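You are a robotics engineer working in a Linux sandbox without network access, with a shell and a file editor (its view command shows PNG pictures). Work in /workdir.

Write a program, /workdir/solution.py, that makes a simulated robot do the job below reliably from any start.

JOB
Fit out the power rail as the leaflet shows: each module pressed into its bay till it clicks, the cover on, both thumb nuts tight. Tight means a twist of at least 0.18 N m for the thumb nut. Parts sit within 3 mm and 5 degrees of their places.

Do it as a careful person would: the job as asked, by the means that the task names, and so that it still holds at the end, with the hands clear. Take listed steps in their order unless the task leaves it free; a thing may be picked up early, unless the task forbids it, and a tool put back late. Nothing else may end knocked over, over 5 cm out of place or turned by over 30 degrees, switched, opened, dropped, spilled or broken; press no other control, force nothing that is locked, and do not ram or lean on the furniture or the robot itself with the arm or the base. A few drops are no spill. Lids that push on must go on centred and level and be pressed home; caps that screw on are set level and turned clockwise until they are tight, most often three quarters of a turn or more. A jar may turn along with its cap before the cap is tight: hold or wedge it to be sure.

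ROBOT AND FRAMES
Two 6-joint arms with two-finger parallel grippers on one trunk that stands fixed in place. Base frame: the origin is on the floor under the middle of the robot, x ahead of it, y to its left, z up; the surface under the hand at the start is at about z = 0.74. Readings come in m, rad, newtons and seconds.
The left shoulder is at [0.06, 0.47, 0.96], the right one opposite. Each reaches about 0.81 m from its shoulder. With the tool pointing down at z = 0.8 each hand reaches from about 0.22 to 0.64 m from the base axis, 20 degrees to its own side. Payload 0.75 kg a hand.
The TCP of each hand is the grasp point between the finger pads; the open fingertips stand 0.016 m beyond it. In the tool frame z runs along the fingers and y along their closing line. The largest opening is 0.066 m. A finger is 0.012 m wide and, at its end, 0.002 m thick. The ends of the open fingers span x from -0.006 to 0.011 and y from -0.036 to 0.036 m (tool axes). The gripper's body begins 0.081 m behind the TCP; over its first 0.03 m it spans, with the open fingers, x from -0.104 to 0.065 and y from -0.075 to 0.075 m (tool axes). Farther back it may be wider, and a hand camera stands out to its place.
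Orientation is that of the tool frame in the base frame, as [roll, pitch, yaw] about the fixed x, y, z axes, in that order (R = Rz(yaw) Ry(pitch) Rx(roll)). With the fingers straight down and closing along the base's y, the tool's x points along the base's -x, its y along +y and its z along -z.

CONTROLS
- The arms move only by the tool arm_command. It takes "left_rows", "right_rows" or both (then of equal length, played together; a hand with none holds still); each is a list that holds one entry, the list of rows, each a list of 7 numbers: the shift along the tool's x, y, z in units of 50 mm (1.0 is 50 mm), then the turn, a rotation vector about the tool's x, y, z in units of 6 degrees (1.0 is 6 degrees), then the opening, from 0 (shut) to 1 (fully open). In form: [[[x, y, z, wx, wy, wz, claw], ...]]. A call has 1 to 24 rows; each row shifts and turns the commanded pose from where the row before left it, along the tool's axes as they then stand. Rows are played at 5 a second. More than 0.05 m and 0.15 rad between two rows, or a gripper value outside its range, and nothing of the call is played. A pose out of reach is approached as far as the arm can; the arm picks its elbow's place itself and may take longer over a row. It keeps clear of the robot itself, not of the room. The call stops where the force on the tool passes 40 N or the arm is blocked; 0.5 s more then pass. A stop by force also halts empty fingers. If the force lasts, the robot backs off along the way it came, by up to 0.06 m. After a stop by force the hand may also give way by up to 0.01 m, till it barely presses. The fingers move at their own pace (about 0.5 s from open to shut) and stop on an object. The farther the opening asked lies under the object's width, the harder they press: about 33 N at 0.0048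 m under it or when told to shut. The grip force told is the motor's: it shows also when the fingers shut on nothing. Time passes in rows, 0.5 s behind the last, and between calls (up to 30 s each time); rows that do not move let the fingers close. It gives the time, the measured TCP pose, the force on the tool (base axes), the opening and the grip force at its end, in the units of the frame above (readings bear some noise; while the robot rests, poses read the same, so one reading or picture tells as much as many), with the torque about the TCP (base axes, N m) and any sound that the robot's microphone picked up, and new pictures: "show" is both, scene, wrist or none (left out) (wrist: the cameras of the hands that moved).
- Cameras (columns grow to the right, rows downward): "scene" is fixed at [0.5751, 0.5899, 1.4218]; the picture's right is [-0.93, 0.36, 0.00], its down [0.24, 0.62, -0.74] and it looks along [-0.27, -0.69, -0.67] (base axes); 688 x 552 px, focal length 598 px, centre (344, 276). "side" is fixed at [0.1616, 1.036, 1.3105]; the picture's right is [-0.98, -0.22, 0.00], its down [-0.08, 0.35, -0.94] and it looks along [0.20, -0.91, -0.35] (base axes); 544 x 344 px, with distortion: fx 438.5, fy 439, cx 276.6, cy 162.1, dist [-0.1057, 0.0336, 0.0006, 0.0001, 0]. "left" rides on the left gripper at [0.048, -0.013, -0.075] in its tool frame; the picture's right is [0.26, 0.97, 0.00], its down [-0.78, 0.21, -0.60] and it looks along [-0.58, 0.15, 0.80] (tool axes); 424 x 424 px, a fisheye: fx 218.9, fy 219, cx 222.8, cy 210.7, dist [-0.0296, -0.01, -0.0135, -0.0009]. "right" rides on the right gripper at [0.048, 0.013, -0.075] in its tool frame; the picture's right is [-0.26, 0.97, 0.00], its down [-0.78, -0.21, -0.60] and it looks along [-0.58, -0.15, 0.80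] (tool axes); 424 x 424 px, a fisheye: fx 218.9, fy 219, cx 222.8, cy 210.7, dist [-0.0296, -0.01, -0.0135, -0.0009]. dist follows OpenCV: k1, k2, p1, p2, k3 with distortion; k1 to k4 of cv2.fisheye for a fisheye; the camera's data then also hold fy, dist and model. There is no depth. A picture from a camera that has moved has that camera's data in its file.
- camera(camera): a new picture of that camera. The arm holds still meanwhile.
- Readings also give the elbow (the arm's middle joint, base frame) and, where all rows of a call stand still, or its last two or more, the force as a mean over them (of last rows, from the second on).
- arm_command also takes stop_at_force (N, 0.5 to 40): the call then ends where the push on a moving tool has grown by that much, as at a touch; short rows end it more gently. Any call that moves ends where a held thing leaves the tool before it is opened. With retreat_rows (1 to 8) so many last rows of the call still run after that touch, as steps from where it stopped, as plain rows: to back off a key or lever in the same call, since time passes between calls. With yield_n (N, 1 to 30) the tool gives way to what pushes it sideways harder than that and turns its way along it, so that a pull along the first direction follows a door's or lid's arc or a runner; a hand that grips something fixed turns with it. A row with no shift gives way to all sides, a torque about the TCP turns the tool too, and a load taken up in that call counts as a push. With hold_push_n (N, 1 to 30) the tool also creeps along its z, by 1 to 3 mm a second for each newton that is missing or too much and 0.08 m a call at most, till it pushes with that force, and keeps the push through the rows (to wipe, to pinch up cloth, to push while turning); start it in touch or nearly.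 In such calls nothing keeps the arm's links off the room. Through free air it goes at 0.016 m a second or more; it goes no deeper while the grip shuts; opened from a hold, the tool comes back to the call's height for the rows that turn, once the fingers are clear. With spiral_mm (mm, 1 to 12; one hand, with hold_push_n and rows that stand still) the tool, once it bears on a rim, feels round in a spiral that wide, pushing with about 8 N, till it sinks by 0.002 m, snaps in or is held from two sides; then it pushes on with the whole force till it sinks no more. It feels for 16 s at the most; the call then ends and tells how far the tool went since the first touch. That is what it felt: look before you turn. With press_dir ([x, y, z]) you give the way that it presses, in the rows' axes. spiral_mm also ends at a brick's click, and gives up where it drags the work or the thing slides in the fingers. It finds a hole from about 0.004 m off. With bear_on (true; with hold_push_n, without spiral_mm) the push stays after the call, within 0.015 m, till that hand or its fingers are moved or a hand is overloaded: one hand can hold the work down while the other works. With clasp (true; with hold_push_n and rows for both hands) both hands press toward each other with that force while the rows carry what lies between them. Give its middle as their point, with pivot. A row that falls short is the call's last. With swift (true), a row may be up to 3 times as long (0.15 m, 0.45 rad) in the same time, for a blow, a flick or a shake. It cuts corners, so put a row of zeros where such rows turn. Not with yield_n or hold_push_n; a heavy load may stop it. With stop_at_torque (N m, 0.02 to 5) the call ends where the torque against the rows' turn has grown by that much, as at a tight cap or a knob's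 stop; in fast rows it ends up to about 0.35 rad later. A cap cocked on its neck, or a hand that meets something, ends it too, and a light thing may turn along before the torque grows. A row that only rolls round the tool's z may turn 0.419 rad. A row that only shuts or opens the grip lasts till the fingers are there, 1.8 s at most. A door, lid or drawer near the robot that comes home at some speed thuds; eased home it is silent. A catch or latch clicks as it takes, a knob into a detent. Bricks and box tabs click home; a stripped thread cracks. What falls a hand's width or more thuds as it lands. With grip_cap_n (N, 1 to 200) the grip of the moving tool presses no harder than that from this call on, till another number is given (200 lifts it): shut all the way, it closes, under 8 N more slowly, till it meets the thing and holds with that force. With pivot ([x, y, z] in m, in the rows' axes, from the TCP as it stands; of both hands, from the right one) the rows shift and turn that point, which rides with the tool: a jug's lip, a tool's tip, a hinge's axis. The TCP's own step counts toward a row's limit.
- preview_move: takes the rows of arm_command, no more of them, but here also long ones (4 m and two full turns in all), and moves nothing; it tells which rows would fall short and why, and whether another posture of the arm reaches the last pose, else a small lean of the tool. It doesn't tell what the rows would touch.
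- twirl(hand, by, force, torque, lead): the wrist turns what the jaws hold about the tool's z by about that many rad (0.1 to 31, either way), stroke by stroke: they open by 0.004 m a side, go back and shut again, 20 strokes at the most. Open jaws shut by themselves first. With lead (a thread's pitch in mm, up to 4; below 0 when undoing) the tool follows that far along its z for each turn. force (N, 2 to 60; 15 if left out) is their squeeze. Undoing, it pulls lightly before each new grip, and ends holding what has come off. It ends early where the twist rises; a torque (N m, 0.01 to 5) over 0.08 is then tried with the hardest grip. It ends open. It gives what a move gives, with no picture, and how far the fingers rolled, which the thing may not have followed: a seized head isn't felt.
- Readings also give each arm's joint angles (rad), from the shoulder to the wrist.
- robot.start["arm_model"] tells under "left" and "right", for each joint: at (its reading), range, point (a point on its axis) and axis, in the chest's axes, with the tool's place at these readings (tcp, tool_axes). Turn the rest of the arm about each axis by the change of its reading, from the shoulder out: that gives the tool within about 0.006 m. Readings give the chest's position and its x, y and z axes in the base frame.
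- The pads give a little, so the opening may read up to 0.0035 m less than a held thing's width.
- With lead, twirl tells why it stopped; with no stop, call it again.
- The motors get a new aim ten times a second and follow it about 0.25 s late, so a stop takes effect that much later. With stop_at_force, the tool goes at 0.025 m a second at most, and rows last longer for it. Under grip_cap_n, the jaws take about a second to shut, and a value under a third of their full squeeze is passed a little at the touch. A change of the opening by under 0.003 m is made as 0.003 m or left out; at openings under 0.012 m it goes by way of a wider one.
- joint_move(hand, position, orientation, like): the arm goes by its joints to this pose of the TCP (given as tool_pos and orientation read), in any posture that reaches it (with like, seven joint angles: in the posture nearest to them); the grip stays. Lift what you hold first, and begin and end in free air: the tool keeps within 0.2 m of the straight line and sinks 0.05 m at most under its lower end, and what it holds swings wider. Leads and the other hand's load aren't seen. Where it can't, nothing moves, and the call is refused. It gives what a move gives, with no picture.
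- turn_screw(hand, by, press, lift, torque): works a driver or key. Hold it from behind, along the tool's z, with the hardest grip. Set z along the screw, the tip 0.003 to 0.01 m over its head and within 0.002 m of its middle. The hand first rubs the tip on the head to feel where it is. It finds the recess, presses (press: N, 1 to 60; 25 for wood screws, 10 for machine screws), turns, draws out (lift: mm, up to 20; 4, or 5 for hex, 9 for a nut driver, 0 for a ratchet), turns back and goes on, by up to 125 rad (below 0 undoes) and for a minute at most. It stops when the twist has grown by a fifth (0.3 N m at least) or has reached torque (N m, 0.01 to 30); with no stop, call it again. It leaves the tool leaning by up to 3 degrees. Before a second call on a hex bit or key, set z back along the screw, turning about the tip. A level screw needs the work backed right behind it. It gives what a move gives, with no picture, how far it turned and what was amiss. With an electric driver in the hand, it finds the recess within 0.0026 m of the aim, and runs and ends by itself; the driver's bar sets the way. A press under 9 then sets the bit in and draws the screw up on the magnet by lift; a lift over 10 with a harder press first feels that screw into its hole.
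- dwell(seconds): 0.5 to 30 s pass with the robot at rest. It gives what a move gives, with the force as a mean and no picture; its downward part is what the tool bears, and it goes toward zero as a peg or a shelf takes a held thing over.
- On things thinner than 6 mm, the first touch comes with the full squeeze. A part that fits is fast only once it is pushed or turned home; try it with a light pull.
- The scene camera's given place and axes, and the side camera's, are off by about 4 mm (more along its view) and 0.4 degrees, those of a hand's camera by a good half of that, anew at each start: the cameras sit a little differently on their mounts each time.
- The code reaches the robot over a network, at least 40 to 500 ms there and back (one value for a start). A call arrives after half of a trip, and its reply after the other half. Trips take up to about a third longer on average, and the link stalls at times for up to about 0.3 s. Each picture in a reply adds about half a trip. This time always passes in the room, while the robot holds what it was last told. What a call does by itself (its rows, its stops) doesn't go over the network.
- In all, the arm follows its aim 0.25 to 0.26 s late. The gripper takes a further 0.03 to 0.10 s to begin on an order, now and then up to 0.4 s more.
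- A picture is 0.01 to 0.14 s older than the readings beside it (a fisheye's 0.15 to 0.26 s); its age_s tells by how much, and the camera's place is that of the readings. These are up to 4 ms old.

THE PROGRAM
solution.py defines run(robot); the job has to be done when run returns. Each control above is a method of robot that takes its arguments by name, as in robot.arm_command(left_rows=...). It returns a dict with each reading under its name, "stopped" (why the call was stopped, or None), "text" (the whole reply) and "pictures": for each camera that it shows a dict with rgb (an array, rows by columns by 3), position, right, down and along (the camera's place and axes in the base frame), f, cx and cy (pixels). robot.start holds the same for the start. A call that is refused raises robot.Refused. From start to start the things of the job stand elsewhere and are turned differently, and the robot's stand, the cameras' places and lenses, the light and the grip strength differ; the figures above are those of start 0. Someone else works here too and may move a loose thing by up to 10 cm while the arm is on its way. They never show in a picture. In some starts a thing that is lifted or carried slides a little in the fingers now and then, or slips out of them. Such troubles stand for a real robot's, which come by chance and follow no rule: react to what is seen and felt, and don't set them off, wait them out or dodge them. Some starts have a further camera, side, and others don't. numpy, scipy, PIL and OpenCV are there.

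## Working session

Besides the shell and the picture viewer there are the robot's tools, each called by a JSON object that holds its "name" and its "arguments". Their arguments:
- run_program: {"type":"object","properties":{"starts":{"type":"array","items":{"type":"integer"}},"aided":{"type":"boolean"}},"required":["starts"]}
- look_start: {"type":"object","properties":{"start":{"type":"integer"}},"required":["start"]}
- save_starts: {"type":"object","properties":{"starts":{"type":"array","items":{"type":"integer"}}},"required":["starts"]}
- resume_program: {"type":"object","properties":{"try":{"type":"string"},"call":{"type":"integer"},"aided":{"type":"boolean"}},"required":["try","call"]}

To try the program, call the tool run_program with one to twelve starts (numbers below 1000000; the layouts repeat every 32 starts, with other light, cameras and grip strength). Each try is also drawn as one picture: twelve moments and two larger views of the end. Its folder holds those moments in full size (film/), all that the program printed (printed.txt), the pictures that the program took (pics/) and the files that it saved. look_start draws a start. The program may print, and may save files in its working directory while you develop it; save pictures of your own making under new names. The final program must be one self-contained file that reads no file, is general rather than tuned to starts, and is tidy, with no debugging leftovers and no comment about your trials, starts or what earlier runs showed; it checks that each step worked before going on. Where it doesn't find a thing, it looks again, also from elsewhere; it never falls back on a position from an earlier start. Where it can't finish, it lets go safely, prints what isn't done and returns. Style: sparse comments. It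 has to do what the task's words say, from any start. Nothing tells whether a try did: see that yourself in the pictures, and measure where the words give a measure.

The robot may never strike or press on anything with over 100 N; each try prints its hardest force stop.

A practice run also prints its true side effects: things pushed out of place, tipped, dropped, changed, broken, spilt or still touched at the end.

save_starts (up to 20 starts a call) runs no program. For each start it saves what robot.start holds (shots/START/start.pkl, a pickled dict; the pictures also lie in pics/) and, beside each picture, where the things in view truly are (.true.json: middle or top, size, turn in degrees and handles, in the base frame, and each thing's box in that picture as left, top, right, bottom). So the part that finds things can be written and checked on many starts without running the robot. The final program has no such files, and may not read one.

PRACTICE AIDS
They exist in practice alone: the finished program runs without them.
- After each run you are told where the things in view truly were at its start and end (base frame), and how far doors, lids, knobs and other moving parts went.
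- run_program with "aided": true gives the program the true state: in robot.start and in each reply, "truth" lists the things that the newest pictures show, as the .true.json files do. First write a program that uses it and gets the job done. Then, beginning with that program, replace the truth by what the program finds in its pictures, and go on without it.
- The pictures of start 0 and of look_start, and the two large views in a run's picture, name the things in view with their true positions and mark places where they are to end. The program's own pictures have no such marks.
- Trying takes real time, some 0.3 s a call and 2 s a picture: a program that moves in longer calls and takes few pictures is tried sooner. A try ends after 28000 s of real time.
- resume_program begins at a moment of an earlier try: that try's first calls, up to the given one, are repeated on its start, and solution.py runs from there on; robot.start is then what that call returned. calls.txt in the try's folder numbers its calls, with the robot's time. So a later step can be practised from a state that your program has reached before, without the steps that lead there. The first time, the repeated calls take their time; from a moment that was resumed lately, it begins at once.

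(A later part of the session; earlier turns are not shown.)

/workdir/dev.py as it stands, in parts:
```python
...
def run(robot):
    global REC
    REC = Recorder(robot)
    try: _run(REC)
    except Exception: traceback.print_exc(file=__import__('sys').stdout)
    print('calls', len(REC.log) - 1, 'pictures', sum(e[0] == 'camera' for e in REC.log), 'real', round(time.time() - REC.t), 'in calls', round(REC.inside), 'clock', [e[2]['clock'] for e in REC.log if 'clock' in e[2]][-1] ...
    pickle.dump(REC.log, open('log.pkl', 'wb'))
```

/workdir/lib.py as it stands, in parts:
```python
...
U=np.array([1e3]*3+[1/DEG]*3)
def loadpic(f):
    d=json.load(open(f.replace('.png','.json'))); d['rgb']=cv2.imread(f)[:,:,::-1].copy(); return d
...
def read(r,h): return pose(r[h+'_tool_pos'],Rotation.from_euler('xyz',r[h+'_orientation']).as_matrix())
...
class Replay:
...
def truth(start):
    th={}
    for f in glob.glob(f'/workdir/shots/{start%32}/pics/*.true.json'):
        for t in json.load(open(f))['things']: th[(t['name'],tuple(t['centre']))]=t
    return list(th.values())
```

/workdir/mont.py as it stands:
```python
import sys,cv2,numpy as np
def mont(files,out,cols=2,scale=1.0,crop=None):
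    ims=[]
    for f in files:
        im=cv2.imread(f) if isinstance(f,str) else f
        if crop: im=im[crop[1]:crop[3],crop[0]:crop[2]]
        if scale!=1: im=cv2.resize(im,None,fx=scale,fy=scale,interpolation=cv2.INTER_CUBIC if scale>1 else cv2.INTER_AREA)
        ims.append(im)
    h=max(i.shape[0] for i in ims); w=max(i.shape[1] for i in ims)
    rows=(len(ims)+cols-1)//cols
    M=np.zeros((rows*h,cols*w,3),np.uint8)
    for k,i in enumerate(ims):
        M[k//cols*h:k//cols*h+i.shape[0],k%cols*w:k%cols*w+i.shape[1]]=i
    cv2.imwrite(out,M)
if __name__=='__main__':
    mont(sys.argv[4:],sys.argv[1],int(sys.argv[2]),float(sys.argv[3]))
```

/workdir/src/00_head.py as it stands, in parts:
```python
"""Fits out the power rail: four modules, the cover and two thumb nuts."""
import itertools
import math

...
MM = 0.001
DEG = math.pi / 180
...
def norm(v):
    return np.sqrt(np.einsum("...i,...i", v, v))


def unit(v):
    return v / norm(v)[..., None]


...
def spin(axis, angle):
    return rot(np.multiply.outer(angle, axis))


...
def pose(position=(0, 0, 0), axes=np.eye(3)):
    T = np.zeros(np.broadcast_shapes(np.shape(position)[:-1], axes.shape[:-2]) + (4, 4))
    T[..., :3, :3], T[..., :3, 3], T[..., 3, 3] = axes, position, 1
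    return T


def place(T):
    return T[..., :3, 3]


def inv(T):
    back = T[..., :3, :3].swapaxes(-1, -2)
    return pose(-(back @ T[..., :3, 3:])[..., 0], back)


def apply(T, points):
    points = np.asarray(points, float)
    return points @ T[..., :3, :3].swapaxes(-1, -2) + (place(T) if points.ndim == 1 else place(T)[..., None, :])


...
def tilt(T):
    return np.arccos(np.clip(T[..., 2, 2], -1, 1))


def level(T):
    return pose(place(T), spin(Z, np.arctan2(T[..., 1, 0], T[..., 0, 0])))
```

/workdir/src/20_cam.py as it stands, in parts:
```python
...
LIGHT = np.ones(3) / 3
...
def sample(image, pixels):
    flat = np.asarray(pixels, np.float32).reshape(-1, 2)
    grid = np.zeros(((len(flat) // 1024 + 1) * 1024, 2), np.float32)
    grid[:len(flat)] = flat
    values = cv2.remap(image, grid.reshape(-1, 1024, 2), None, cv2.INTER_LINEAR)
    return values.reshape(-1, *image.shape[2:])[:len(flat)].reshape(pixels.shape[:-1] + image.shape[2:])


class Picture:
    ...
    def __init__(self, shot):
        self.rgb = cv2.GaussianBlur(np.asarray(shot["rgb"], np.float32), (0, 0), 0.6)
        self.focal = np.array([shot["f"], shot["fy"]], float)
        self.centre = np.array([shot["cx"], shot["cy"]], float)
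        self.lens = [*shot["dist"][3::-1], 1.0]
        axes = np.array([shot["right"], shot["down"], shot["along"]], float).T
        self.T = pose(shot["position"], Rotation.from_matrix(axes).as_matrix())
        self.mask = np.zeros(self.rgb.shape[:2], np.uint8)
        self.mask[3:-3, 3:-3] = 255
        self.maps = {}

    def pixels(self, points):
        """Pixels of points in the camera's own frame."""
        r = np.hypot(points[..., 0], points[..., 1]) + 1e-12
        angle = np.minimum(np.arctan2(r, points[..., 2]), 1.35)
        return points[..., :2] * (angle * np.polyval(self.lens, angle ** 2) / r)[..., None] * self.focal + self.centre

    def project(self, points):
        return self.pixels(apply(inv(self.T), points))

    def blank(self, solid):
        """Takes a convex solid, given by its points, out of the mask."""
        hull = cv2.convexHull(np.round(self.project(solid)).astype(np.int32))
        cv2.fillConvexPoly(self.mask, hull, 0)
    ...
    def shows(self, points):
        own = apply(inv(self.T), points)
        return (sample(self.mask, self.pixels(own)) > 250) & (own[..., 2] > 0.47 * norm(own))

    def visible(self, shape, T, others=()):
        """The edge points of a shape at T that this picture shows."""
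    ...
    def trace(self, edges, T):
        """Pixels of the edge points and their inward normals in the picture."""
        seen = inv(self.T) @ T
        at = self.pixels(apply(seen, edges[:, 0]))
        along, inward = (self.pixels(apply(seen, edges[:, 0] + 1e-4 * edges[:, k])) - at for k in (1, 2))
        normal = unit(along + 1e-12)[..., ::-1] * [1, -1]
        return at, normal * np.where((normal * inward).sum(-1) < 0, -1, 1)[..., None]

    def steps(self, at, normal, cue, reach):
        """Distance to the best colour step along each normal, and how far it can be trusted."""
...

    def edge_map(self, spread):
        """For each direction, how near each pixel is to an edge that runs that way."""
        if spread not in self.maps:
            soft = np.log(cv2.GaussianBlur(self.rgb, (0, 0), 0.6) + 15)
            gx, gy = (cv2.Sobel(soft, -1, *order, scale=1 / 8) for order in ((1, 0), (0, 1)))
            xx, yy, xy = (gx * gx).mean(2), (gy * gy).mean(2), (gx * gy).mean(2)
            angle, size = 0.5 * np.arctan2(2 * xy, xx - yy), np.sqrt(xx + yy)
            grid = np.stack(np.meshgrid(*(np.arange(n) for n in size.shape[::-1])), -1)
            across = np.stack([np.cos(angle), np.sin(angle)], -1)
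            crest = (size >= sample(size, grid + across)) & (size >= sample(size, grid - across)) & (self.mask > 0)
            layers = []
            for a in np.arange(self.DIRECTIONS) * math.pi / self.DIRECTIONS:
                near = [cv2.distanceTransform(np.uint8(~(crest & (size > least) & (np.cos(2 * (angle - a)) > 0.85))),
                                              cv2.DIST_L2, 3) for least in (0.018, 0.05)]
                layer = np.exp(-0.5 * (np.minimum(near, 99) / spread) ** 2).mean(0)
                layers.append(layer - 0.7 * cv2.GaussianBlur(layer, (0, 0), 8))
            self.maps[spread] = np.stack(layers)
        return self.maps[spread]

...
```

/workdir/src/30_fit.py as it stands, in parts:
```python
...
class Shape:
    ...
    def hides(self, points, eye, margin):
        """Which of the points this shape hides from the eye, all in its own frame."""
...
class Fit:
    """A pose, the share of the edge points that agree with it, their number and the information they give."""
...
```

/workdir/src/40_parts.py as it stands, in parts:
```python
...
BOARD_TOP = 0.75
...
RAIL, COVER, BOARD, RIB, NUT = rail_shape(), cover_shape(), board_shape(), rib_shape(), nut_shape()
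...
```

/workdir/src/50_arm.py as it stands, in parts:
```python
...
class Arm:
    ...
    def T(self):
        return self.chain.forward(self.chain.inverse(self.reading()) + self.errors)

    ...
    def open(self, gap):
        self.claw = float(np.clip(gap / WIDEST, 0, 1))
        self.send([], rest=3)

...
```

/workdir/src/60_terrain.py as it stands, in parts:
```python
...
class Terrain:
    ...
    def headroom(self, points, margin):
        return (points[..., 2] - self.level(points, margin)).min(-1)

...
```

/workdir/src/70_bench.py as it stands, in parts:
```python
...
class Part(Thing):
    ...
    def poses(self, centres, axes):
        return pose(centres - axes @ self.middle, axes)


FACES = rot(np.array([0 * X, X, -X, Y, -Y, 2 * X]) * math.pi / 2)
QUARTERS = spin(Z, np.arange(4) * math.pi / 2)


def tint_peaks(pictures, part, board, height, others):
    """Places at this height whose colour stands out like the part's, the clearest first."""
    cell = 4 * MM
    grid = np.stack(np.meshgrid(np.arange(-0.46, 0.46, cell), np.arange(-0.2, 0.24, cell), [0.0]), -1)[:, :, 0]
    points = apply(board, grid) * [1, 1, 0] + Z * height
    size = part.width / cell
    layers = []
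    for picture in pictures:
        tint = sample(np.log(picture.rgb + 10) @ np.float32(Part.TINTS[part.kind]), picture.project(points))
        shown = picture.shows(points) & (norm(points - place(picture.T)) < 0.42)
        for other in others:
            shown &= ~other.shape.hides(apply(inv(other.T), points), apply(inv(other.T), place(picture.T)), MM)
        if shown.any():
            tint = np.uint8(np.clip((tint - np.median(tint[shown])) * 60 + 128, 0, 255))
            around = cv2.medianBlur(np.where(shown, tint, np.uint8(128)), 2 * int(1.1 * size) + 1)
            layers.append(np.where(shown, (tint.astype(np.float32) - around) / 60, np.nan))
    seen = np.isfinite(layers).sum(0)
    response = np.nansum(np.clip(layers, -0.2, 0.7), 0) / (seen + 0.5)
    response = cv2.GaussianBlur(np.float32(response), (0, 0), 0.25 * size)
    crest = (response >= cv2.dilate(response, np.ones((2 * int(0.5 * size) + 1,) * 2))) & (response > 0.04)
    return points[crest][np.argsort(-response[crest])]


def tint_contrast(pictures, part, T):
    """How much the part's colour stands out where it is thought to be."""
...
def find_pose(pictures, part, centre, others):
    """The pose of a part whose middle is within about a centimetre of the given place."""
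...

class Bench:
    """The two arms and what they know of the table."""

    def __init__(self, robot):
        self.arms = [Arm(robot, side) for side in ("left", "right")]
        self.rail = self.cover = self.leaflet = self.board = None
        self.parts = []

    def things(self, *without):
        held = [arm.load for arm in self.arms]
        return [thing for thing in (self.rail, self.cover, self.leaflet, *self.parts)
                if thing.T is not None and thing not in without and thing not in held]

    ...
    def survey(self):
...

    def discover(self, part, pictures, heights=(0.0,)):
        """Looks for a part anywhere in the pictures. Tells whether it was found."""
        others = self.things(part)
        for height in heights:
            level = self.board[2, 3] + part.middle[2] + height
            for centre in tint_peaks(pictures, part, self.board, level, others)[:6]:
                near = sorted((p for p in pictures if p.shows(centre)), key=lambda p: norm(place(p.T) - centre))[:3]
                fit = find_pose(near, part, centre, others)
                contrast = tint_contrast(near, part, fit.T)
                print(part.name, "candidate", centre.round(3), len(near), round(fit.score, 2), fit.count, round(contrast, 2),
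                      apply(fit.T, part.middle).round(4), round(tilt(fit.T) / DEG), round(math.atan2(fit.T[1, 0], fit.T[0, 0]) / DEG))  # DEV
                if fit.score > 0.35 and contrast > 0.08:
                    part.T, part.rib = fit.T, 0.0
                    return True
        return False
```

View /workdir/v/a.png

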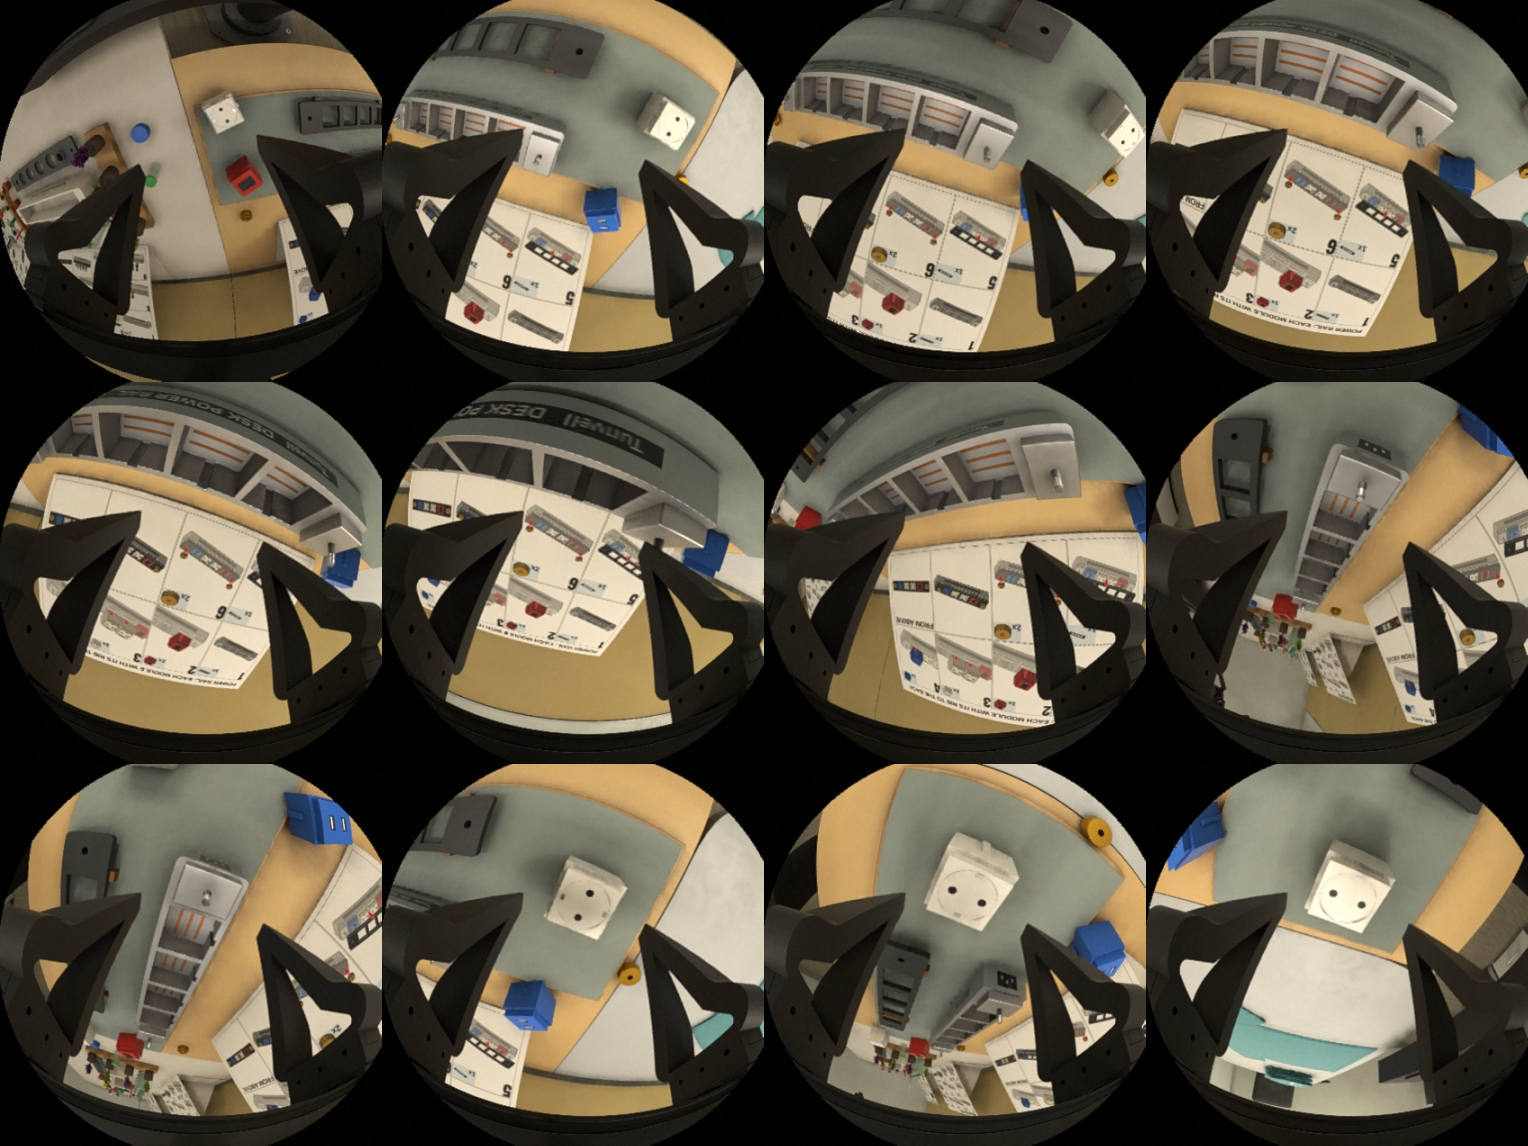

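```bash
cd /workdir && python3 - <<'E'
s=open('src/70_bench.py').read()
i=s.index('class Bench:')
open('src/65_sight.py','w').write(s[:i].rstrip()+'\n')
s='\n\n# ---------------------------------------------------------------- the bench\n\n'+s[i:]
old=s[s.index('    def discover(self'):]
new='''    def discover(self, part, pictures, heights=(0.0,)):
        """Looks for a part anywhere in the pictures. Tells whether it was found."""
        others, best = self.things(part), Fit(None, 0.35)
        for height in heights:
            for centre in tint_peaks(pictures, part, self.board, BOARD_TOP + part.middle[2] + height, others)[:5]:
                near = sorted((p for p in pictures if p.shows(centre)), key=lambda p: norm(place(p.T) - centre))[:3]
                fit = find_pose(near, part, centre, others)
                contrast = tint_contrast(near, part, fit.T)
                note(part.name, "candidate", centre * 1e3, len(near), fit.score, fit.count, contrast, show(fit.T, part))  # DEV
                if fit.score > best.score and contrast > 0.08:
                    best = fit
                if best.score > 0.5:
                    break
            if best.T is not None:
                part.T, part.rib = best.T, 0.0
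                for picture in pictures:
                    part.weigh_rib(picture, others)
                return True
        return False
'''
s=s.replace(old,new); open('src/70_bench.py','w').write(s)
s=open('src/65_sight.py').read()
s=s.replace('''        return pose(centres - axes @ self.middle, axes)
''','''        return pose(centres - axes @ self.middle, axes)

    def weigh_rib(self, picture, others):
        """Adds what a picture tells of the rib's side, and turns the part's frame round if that is the other one."""
        if self.kind != "nut":
            self.rib += rib_sign(picture, self.T, others) - rib_sign(picture, self.T @ HALF_TURN, others)
            if self.rib < 0:
                self.T, self.rib = self.T @ HALF_TURN, -self.rib


def rib_sign(picture, T, others):
    """Above zero where the back face shows a rib, below zero where it is plain."""
    eye = apply(inv(T), place(picture.T)) - np.array([0, 22.5, 11]) * MM
    marks = []
    for x in (0, -11 * MM, 11 * MM):
        at = T @ pose(X * x)
        edges = picture.visible(RIB, at, others)
        if len(edges) < 20 or eye[1] < 0.2 * norm(eye):
            return 0.0
        marks.append(picture.steps(*picture.trace(edges, at), edges[:, 3], 1.0)[1].mean())
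    note("   rib", np.array(marks), norm(eye) * 1e3, unit(eye))  # DEV
    return np.clip((marks[0] - min(marks[1:]) - 0.08) / 0.06, -1, 2) * eye[1] / norm(eye) * (0.15 / norm(eye)) ** 2
''')
s=s.replace("QUARTERS = spin(Z, np.arange(4) * math.pi / 2)\n","QUARTERS = spin(Z, np.arange(4) * math.pi / 2)\nHALF_TURN = pose(axes=QUARTERS[2])\n")
open('src/65_sight.py','w').write(s)
s=open('lib.py').read()
s=s.replace("def loadpic","exec(open('/workdir/devnote.py').read())\ndef loadpic")
open('lib.py','w').write(s)
E
cat > devnote.py <<'E'
def fmt(a):
    if isinstance(a, (float, np.floating)): return f'{a:.2f}'
    if isinstance(a, np.ndarray): return '[' + ' '.join(f'{v:.2f}' if abs(v) < 10 else f'{v:.1f}' for v in a.ravel()) + ']'
    return str(a)
TRACE = None
def note(*a):
    line = ' '.join(map(fmt, a))
    if TRACE: TRACE.write(f'{len(REC.log) - 1 + REC.base:4d} {line}\n'); TRACE.flush()
    else: print(line)
def show(T, part=None):
    c = apply(T, part.middle) if part else place(T)
    return f'({c[0]*1e3:.1f} {c[1]*1e3:.1f} {c[2]*1e3:.1f} tilt {tilt(T)/DEG:.1f} yaw {math.atan2(T[1,0],T[0,0])/DEG:.1f})'
E
cat > t.py <<'E'
from lib import *
import cProfile,pstats
st=int(sys.argv[1])
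r=Replay(f'006_start{st}'); b=Bench(r)
t=time.time()
cProfile.run('b.survey()','/tmp/prof')
print(time.time()-t)
for p in b.parts: print(p.name, p.T is not None and show(p.T,p), p.rib)
for t in truth(st): print(t['name'],t['centre'],t['yaw'],t['tilt'])
if st==0: pstats.Stats('/tmp/prof').sort_stats('tottime').print_stats(8)
E
python3 t.py 0 | cut -c1-170
```

```text
red module candidate [402.1 -363.0 773.0] 3 0.78 340 0.92 (402.2 -375.1 774.8 tilt 1.6 yaw -46.0)
   rib [0.57 0.39 0.31] 277.90 [-0.17 0.38 0.91]
white module candidate [377.4 176.8 773.0] 3 0.67 372 0.62 (382.5 176.6 770.0 tilt 14.3 yaw -33.0)
   rib [0.27 0.28 0.26] 283.78 [0.40 0.41 0.82]
white module candidate [645.8 131.1 773.0] 3 0.38 287 0.52 (652.6 128.9 765.8 tilt 61.8 yaw -89.8)
white module candidate [637.0 -232.9 773.0] 3 0.50 263 0.47 (639.5 -241.7 768.2 tilt 157.5 yaw 86.5)
   rib [0.55 0.55 0.20] 576.41 [-0.63 0.39 -0.66]
   rib [0.23 0.05 0.32] 435.97 [-0.15 0.48 -0.86]
   rib [0.14 0.09 0.59] 295.44 [-0.22 0.44 -0.87]
   rib [0.33 0.58 0.47] 354.24 [0.35 0.21 -0.91]
blue module candidate [426.0 101.2 773.0] 3 0.65 315 0.87 (423.8 100.1 772.8 tilt 1.1 yaw 93.5)
   rib [0.42 0.30 0.42] 299.41 [0.19 0.40 0.90]
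thumb nut candidate [557.0 222.4 760.0] 3 0.77 251 0.93 (557.0 222.5 756.5 tilt 1.6 yaw -146.9)
thumb nut candidate [494.4 -402.2 760.0] 3 0.40 242 1.00 (497.1 -405.2 755.7 tilt 23.8 yaw -147.7)
thumb nut candidate [388.9 224.9 760.0] 3 0.43 315 0.25 (398.4 230.7 746.7 tilt 108.0 yaw -105.9)
thumb nut candidate [391.6 -539.1 760.0] 3 0.42 299 0.36 (391.5 -552.2 749.3 tilt 33.4 yaw 40.8)
thumb nut candidate [611.1 -21.2 760.0] 3 0.54 106 0.02 (607.2 -19.6 762.1 tilt 55.2 yaw 27.1)
thumb nut candidate [606.3 66.8 760.0] 3 0.30 156 0.23 (599.9 56.9 764.3 tilt 109.0 yaw -32.5)
42.87851619720459
red module (402.2 -375.1 774.8 tilt 1.6 yaw -46.0) 0.2186125487485141
white module (382.5 176.6 770.0 tilt 14.3 yaw 147.0) 0.11378907233435546
white module (639.5 -241.7 768.2 tilt 157.5 yaw -93.5) 0.05168162913212703
blue module (423.8 100.1 772.8 tilt 1.1 yaw 93.5) 0.07391729619026131
thumb nut (557.0 222.5 756.5 tilt 1.6 yaw -146.9) 0.0
thumb nut (398.4 230.7 746.7 tilt 108.0 yaw -105.9) 0.0
rail cover [0.435, -0.085, 0.766] -90.0 0
red switch module [0.394, -0.376, 0.773] -47.0 0
white mains module [0.377, 0.174, 0.77] 146.0 16
white mains module [0.583, -0.375, 0.773] -79.0 0
blue charging module [0.418, 0.098, 0.773] 93.0 0
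thumb nut [0.553, 0.219, 0.758] -28.0 0
thumb nut [0.488, -0.409, 0.753] -177.0 90
power rail board [0.493, -0.085, 0.751] -90.0 0
power rail [0.553, -0.085, 0.781] -90.0 0
Fri Jan  1 08:00:54 2027    /tmp/prof

         7582334 function calls (7582073 primitive calls) in 42.876 seconds

   Ordered by: internal time
   List reduced from 459 to 8 due to restriction <8>

   ncalls  tottime  percall  cumtime  percall filename:lineno(function)
    26411    8.436    0.000    9.611    0.000 /workdir/src/20_cam.py:35(pixels)
      516    3.871    0.008    6.813    0.013 /workdir/src/20_cam.py:99(edge_map)
    53593    3.821    0.000    3.886    0.000 /workdir/src/00_head.py:59(apply)
   130728    2.109    0.000    2.109    0.000 {method 'reduce' of 'numpy.ufunc' objects}
   175188    2.049    0.000    2.049    0.000 /workdir/src/30_fit.py:74(span)
    11316    1.978    0.000    6.332    0.001 /workdir/src/30_fit.py:68(hides)
    62340    1.555    0.000    1.555    0.000 /workdir/src/30_fit.py:78(overlap)
      516    1.264    0.002   28.045    0.054 /workdir/src/20_cam.py:118(rate)
```

```bash
cd /workdir && python3 - <<'E'
s=open('src/20_cam.py').read()
old=s[s.index('    def pixels(self'):s.index('    def project(self')]
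new='''    def pixels(self, points):
        """Pixels of points in the camera's own frame."""
        x, y, z = np.moveaxis(points, -1, 0)
        r = np.sqrt(x * x + y * y) + 1e-12
        angle = np.minimum(np.arctan2(r, z), 1.35)
        square, bend = angle * angle, 0.0
        for k in self.lens:
            bend = (bend + k) * square
        scale = (1 + bend) * angle / r
        return np.stack([x * scale * self.fx + self.cx, y * scale * self.fy + self.cy], -1)

'''
s=s.replace(old,new)
s=s.replace('''        self.focal = np.array([shot["f"], shot["fy"]], float)
        self.centre = np.array([shot["cx"], shot["cy"]], float)
        self.lens = [*shot["dist"][3::-1], 1.0]
''','''        self.fx, self.fy, self.cx, self.cy = (float(shot[key]) for key in ("f", "fy", "cx", "cy"))
        self.lens = [float(k) for k in shot["dist"][3::-1]]
''')
old=s[s.index('    def edge_map(self'):]
new='''    @functools.cached_property
    def edge_distances(self):
        """For each direction, each pixel's distance in quarter pixels to a faint and to a clear edge that runs that way."""
        soft = np.log(cv2.GaussianBlur(self.rgb, (0, 0), 0.6) + 15)
        gx, gy = (cv2.Sobel(soft, -1, *order, scale=1 / 8) for order in ((1, 0), (0, 1)))
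        xx, yy, xy = (product @ np.float32(LIGHT) for product in (gx * gx, gy * gy, gx * gy))
        angle, size = 0.5 * np.arctan2(2 * xy, xx - yy), np.sqrt(xx + yy)
        grid = np.stack(np.meshgrid(*(np.arange(n) for n in size.shape[::-1])), -1)
        across = np.stack([np.cos(angle), np.sin(angle)], -1)
        crest = (size >= sample(size, grid + across)) & (size >= sample(size, grid - across)) & (self.mask > 0)
        ways = [np.cos(2 * (angle - k * math.pi / self.DIRECTIONS)) > 0.85 for k in range(self.DIRECTIONS)]
        return [[cv2.convertScaleAbs(cv2.distanceTransform(np.uint8(~(crest & way & (size > least))), cv2.DIST_L2, 3).clip(0, 63), alpha=4)
                 for least in (0.018, 0.05)] for way in ways]

    def edge_map(self, spread):
        if spread not in self.maps:
            nearness = np.float32(0.5 * np.exp(-0.5 * (np.arange(256) / 4 / spread) ** 2))
            layers = [cv2.LUT(faint, nearness) + cv2.LUT(clear, nearness) for faint, clear in self.edge_distances]
            self.maps[spread] = np.int8([120 * layer - 84 * cv2.blur(layer, (27, 27)) for layer in layers])
        return self.maps[spread]

    def rate(self, shape, edges, poses, spread):
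        """A rough measure of how well the edge points at each of many poses match, and how many count."""
        seen = inv(self.T) @ poses
        points, ahead = (np.float32(apply(seen, edges[:, 0] + step * edges[:, 1])) for step in (0, MM))
        at = self.pixels(points)
        run = self.pixels(ahead) - at
        way = np.rint(np.arctan2(run[..., 0], -run[..., 1]) / math.pi * self.DIRECTIONS).astype(int) % self.DIRECTIONS
        u, v = (np.clip(np.rint(at[..., k]).astype(int), 0, self.mask.shape[1 - k] - 1) for k in (0, 1))
        counts = (self.mask[v, u] > 0) & (points[..., 2] > 0.47 * norm(points))
        counts &= ~shape.hides(edges[:, 0], place(inv(seen))[:, None], -0.25 * MM)
        return np.stack([(self.edge_map(spread)[way, v, u] * counts).sum(1), counts.sum(1)])
'''
s=s.replace(old,new); open('src/20_cam.py','w').write(s)
s=open('src/00_head.py').read()
s=s.replace("import itertools\n","import functools\nimport itertools\n"); open('src/00_head.py','w').write(s)

s=open('src/65_sight.py').read()
s=s.replace('''def tint_peaks(pictures, part, board, height, others):
    """Places at this height whose colour stands out like the part's, the clearest first."""
    cell = 4 * MM
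    grid = np.stack(np.meshgrid(np.arange(-0.46, 0.46, cell), np.arange(-0.2, 0.24, cell), [0.0]), -1)[:, :, 0]
    points = apply(board, grid) * [1, 1, 0] + Z * height
    size = part.width / cell
''','''def tint_peaks(pictures, part, board, height, terrain, others):
    """Free places at this height whose colour stands out like the part's, the clearest first."""
    cell = 4 * MM
    grid = np.stack(np.meshgrid(np.arange(-0.46, 0.46, cell), np.arange(-0.2, 0.24, cell), [0.0]), -1)[:, :, 0]
    points = apply(board, grid) * [1, 1, 0] + Z * height
    free = terrain.level(points, 0.25 * part.width) < height + 15 * MM
    size = part.width / cell
''')
s=s.replace("& (response > 0.04)","& (response > 0.04) & free")
open('src/65_sight.py','w').write(s)
s=open('src/70_bench.py').read()
old=s[s.index('    def discover(self'):]
new='''    def discover(self, part, pictures, heights=(0.0,)):
        """Looks for a part anywhere in the pictures. Tells whether it was found."""
        others, terrain, found = self.things(part), self.terrain(part), []
        for height in heights:
            for centre in tint_peaks(pictures, part, self.board, BOARD_TOP + part.middle[2] + height, terrain, others)[:4]:
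                near = sorted((p for p in pictures if p.shows(centre)), key=lambda p: norm(place(p.T) - centre))[:3]
                fit = find_pose(near, part, centre, others)
                contrast = tint_contrast(near, part, fit.T)
                note(part.name, "candidate", centre * 1e3, len(near), fit.score, fit.count, contrast, show(fit.T, part))  # DEV
                if fit.score > 0.33 and contrast > 0.08 and terrain.headroom(apply(fit.T, [part.middle]), 0) > -12 * MM:
                    found.append((fit.score + 0.4 * min(contrast, 0.9), fit.T))
                    if found[-1][0] > 0.75:
                        break
            if found:
                part.T, part.rib = max(found, key=lambda pair: pair[0])[1], 0.0
                for picture in pictures:
                    part.weigh_rib(picture, others)
                return True
        return False
'''
s=s.replace(old,new); open('src/70_bench.py','w').write(s)
E
for s in 0 4 7; do python3 t.py $s | grep -v "rib \[" | cut -c1-150 | grep -v "^power\|^rail\|^$"; done
```

```text
red module candidate [402.3 -363.2 773.0] 3 0.79 340 0.92 (402.4 -375.2 774.9 tilt 1.6 yaw 134.0)
white module candidate [377.3 176.6 773.0] 3 0.67 372 0.62 (382.5 176.4 769.9 tilt 14.4 yaw -32.9)
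white module candidate [606.4 -369.3 773.0] 3 0.75 404 0.53 (591.6 -371.4 773.8 tilt 1.7 yaw -79.0)
blue module candidate [426.0 101.0 773.0] 3 0.66 315 0.87 (423.8 99.9 772.8 tilt 1.1 yaw 93.5)
thumb nut candidate [556.9 222.3 760.0] 3 0.77 251 0.93 (556.8 222.4 756.9 tilt 1.7 yaw 82.3)
thumb nut candidate [498.7 -406.3 760.0] 3 0.41 243 0.99 (497.3 -405.4 756.3 tilt 23.1 yaw 103.2)
17.23251461982727
red module (402.4 -375.2 774.9 tilt 1.6 yaw -46.0) 0.18143892088398633
white module (382.5 176.4 769.9 tilt 14.4 yaw 147.1) 0.06860157100027453
white module (591.6 -371.4 773.8 tilt 1.7 yaw -79.0) 0.15847942854194233
blue module (423.8 99.9 772.8 tilt 1.1 yaw 93.5) 0.024337102119310675
thumb nut (556.8 222.4 756.9 tilt 1.7 yaw 82.3) 0.0
thumb nut (497.3 -405.4 756.3 tilt 23.1 yaw 103.2) 0.0
red switch module [0.394, -0.376, 0.773] -47.0 0
white mains module [0.377, 0.174, 0.77] 146.0 16
white mains module [0.583, -0.375, 0.773] -79.0 0
blue charging module [0.418, 0.098, 0.773] 93.0 0
thumb nut [0.553, 0.219, 0.758] -28.0 0
thumb nut [0.488, -0.409, 0.753] -177.0 90
Fri Jan  1 08:01:48 2027    /tmp/prof
         6496284 function calls (6495982 primitive calls) in 17.230 seconds
   Ordered by: internal time
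   List reduced from 468 to 8 due to restriction <8>
   ncalls  tottime  percall  cumtime  percall filename:lineno(function)
   123198    1.546    0.000    1.546    0.000 /workdir/src/30_fit.py:74(span)
    35110    1.380    0.000    1.413    0.000 /workdir/src/00_head.py:60(apply)
    43338    1.194    0.000    1.194    0.000 /workdir/src/30_fit.py:78(overlap)
     7170    1.191    0.000    4.377    0.001 /workdir/src/30_fit.py:68(hides)
    17862    0.925    0.000    1.304    0.000 /workdir/src/20_cam.py:34(pixels)
      366    0.711    0.002    6.076    0.017 /workdir/src/20_cam.py:124(rate)
   133868    0.687    0.000    0.788    0.000 /workdir/src/00_head.py:32(rot)
   109916    0.584    0.000    0.584    0.000 {method 'reduce' of 'numpy.ufunc' objects}
red module candidate [620.2 -204.9 773.0] 3 0.79 425 0.95 (630.5 -209.0 772.3 tilt 1.1 yaw 167.0)
white module candidate [411.9 -251.6 773.0] 3 0.73 383 0.52 (418.8 -252.5 769.3 tilt 13.7 yaw -18.6)
white module candidate [507.1 243.8 773.0] 3 0.66 407 0.47 (502.0 235.9 772.8 tilt 1.2 yaw 6.7)
blue module candidate [419.4 288.4 773.0] 2 0.73 292 0.98 (417.2 292.7 767.1 tilt 10.2 yaw -53.1)
thumb nut candidate [583.7 331.3 760.0] 3 0.78 250 0.89 (586.2 334.9 747.5 tilt 4.0 yaw 177.8)
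thumb nut candidate [583.7 331.3 760.0] 3 0.22 120 0.88 (586.5 336.7 745.7 tilt 171.9 yaw -131.0)
thumb nut candidate [499.5 -316.1 760.0] 3 0.61 222 1.09 (502.4 -325.4 749.1 tilt 48.5 yaw -0.7)
18.492625951766968
red module (630.5 -209.0 772.3 tilt 1.1 yaw -13.0) 0.07856209962683491
white module (418.8 -252.5 769.3 tilt 13.7 yaw 161.4) 0.12377374898258732
white module (502.0 235.9 772.8 tilt 1.2 yaw 6.7) 0.23007701841622377
blue module (417.2 292.7 767.1 tilt 10.2 yaw 126.9) 0.16144093997528847
thumb nut (586.2 334.9 747.5 tilt 4.0 yaw 177.8) 0.0
thumb nut (502.4 -325.4 749.1 tilt 48.5 yaw -0.7) 0.0
red switch module [0.633, -0.204, 0.773] -12.0 0
white mains module [0.502, 0.24, 0.773] 7.0 0
white mains module [0.421, -0.252, 0.769] 162.0 14
blue charging module [0.416, 0.294, 0.769] 127.0 11
thumb nut [0.586, 0.339, 0.748] 163.0 0
thumb nut [0.506, -0.317, 0.753] 6.0 90
filler cap [0.458, -0.392, 0.748] 90.0 0
gauge cap [0.533, -0.392, 0.766] 90.0 0
purple cutting [0.444, -0.472, 0.794] 170.0 0
red module candidate [452.7 -366.8 773.0] 3 0.74 403 0.95 (449.8 -376.8 774.0 tilt 0.4 yaw -0.1)
white module candidate [397.5 168.5 773.0] 3 0.62 384 0.51 (395.7 172.0 774.1 tilt 1.1 yaw 36.2)
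white module candidate [333.9 -456.4 773.0] 3 0.30 228 0.23 (341.1 -476.1 761.2 tilt 168.5 yaw 90.6)
white module candidate [462.7 81.4 773.0] 3 0.55 329 0.39 (454.0 77.1 774.1 tilt 0.9 yaw 136.4)
white module candidate [510.0 -462.0 773.0] 3 0.66 375 0.34 (503.0 -457.2 770.1 tilt 11.9 yaw -47.2)
blue module candidate [454.7 77.3 773.0] 3 0.59 317 0.96 (454.0 77.1 774.0 tilt 1.0 yaw 46.4)
thumb nut candidate [508.5 -350.0 760.0] 3 0.77 251 0.90 (509.4 -349.9 760.2 tilt 1.5 yaw 156.9)
thumb nut candidate [610.4 -196.6 760.0] 3 0.74 116 0.21 (613.1 -190.4 750.6 tilt 2.3 yaw 7.1)
21.7038676738739
red module (449.8 -376.8 774.0 tilt 0.4 yaw -0.1) 0.7462687856929715
white module (395.7 172.0 774.1 tilt 1.1 yaw -143.8) 0.17983854331538293
white module (503.0 -457.2 770.1 tilt 11.9 yaw -47.2) 0.21788479845916442
blue module (454.0 77.1 774.0 tilt 1.0 yaw -133.6) 0.11496209549500475
thumb nut (509.4 -349.9 760.2 tilt 1.5 yaw 156.9) 0.0
thumb nut (613.1 -190.4 750.6 tilt 2.3 yaw 7.1) 0.0
red switch module [0.446, -0.38, 0.773] -1.0 0
white mains module [0.398, 0.169, 0.773] 35.0 0
white mains module [0.499, -0.462, 0.769] -48.0 12
blue charging module [0.456, 0.074, 0.773] 46.0 0
thumb nut [0.612, -0.197, 0.748] -99.0 0
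thumb nut [0.506, -0.355, 0.758] -102.0 0
```

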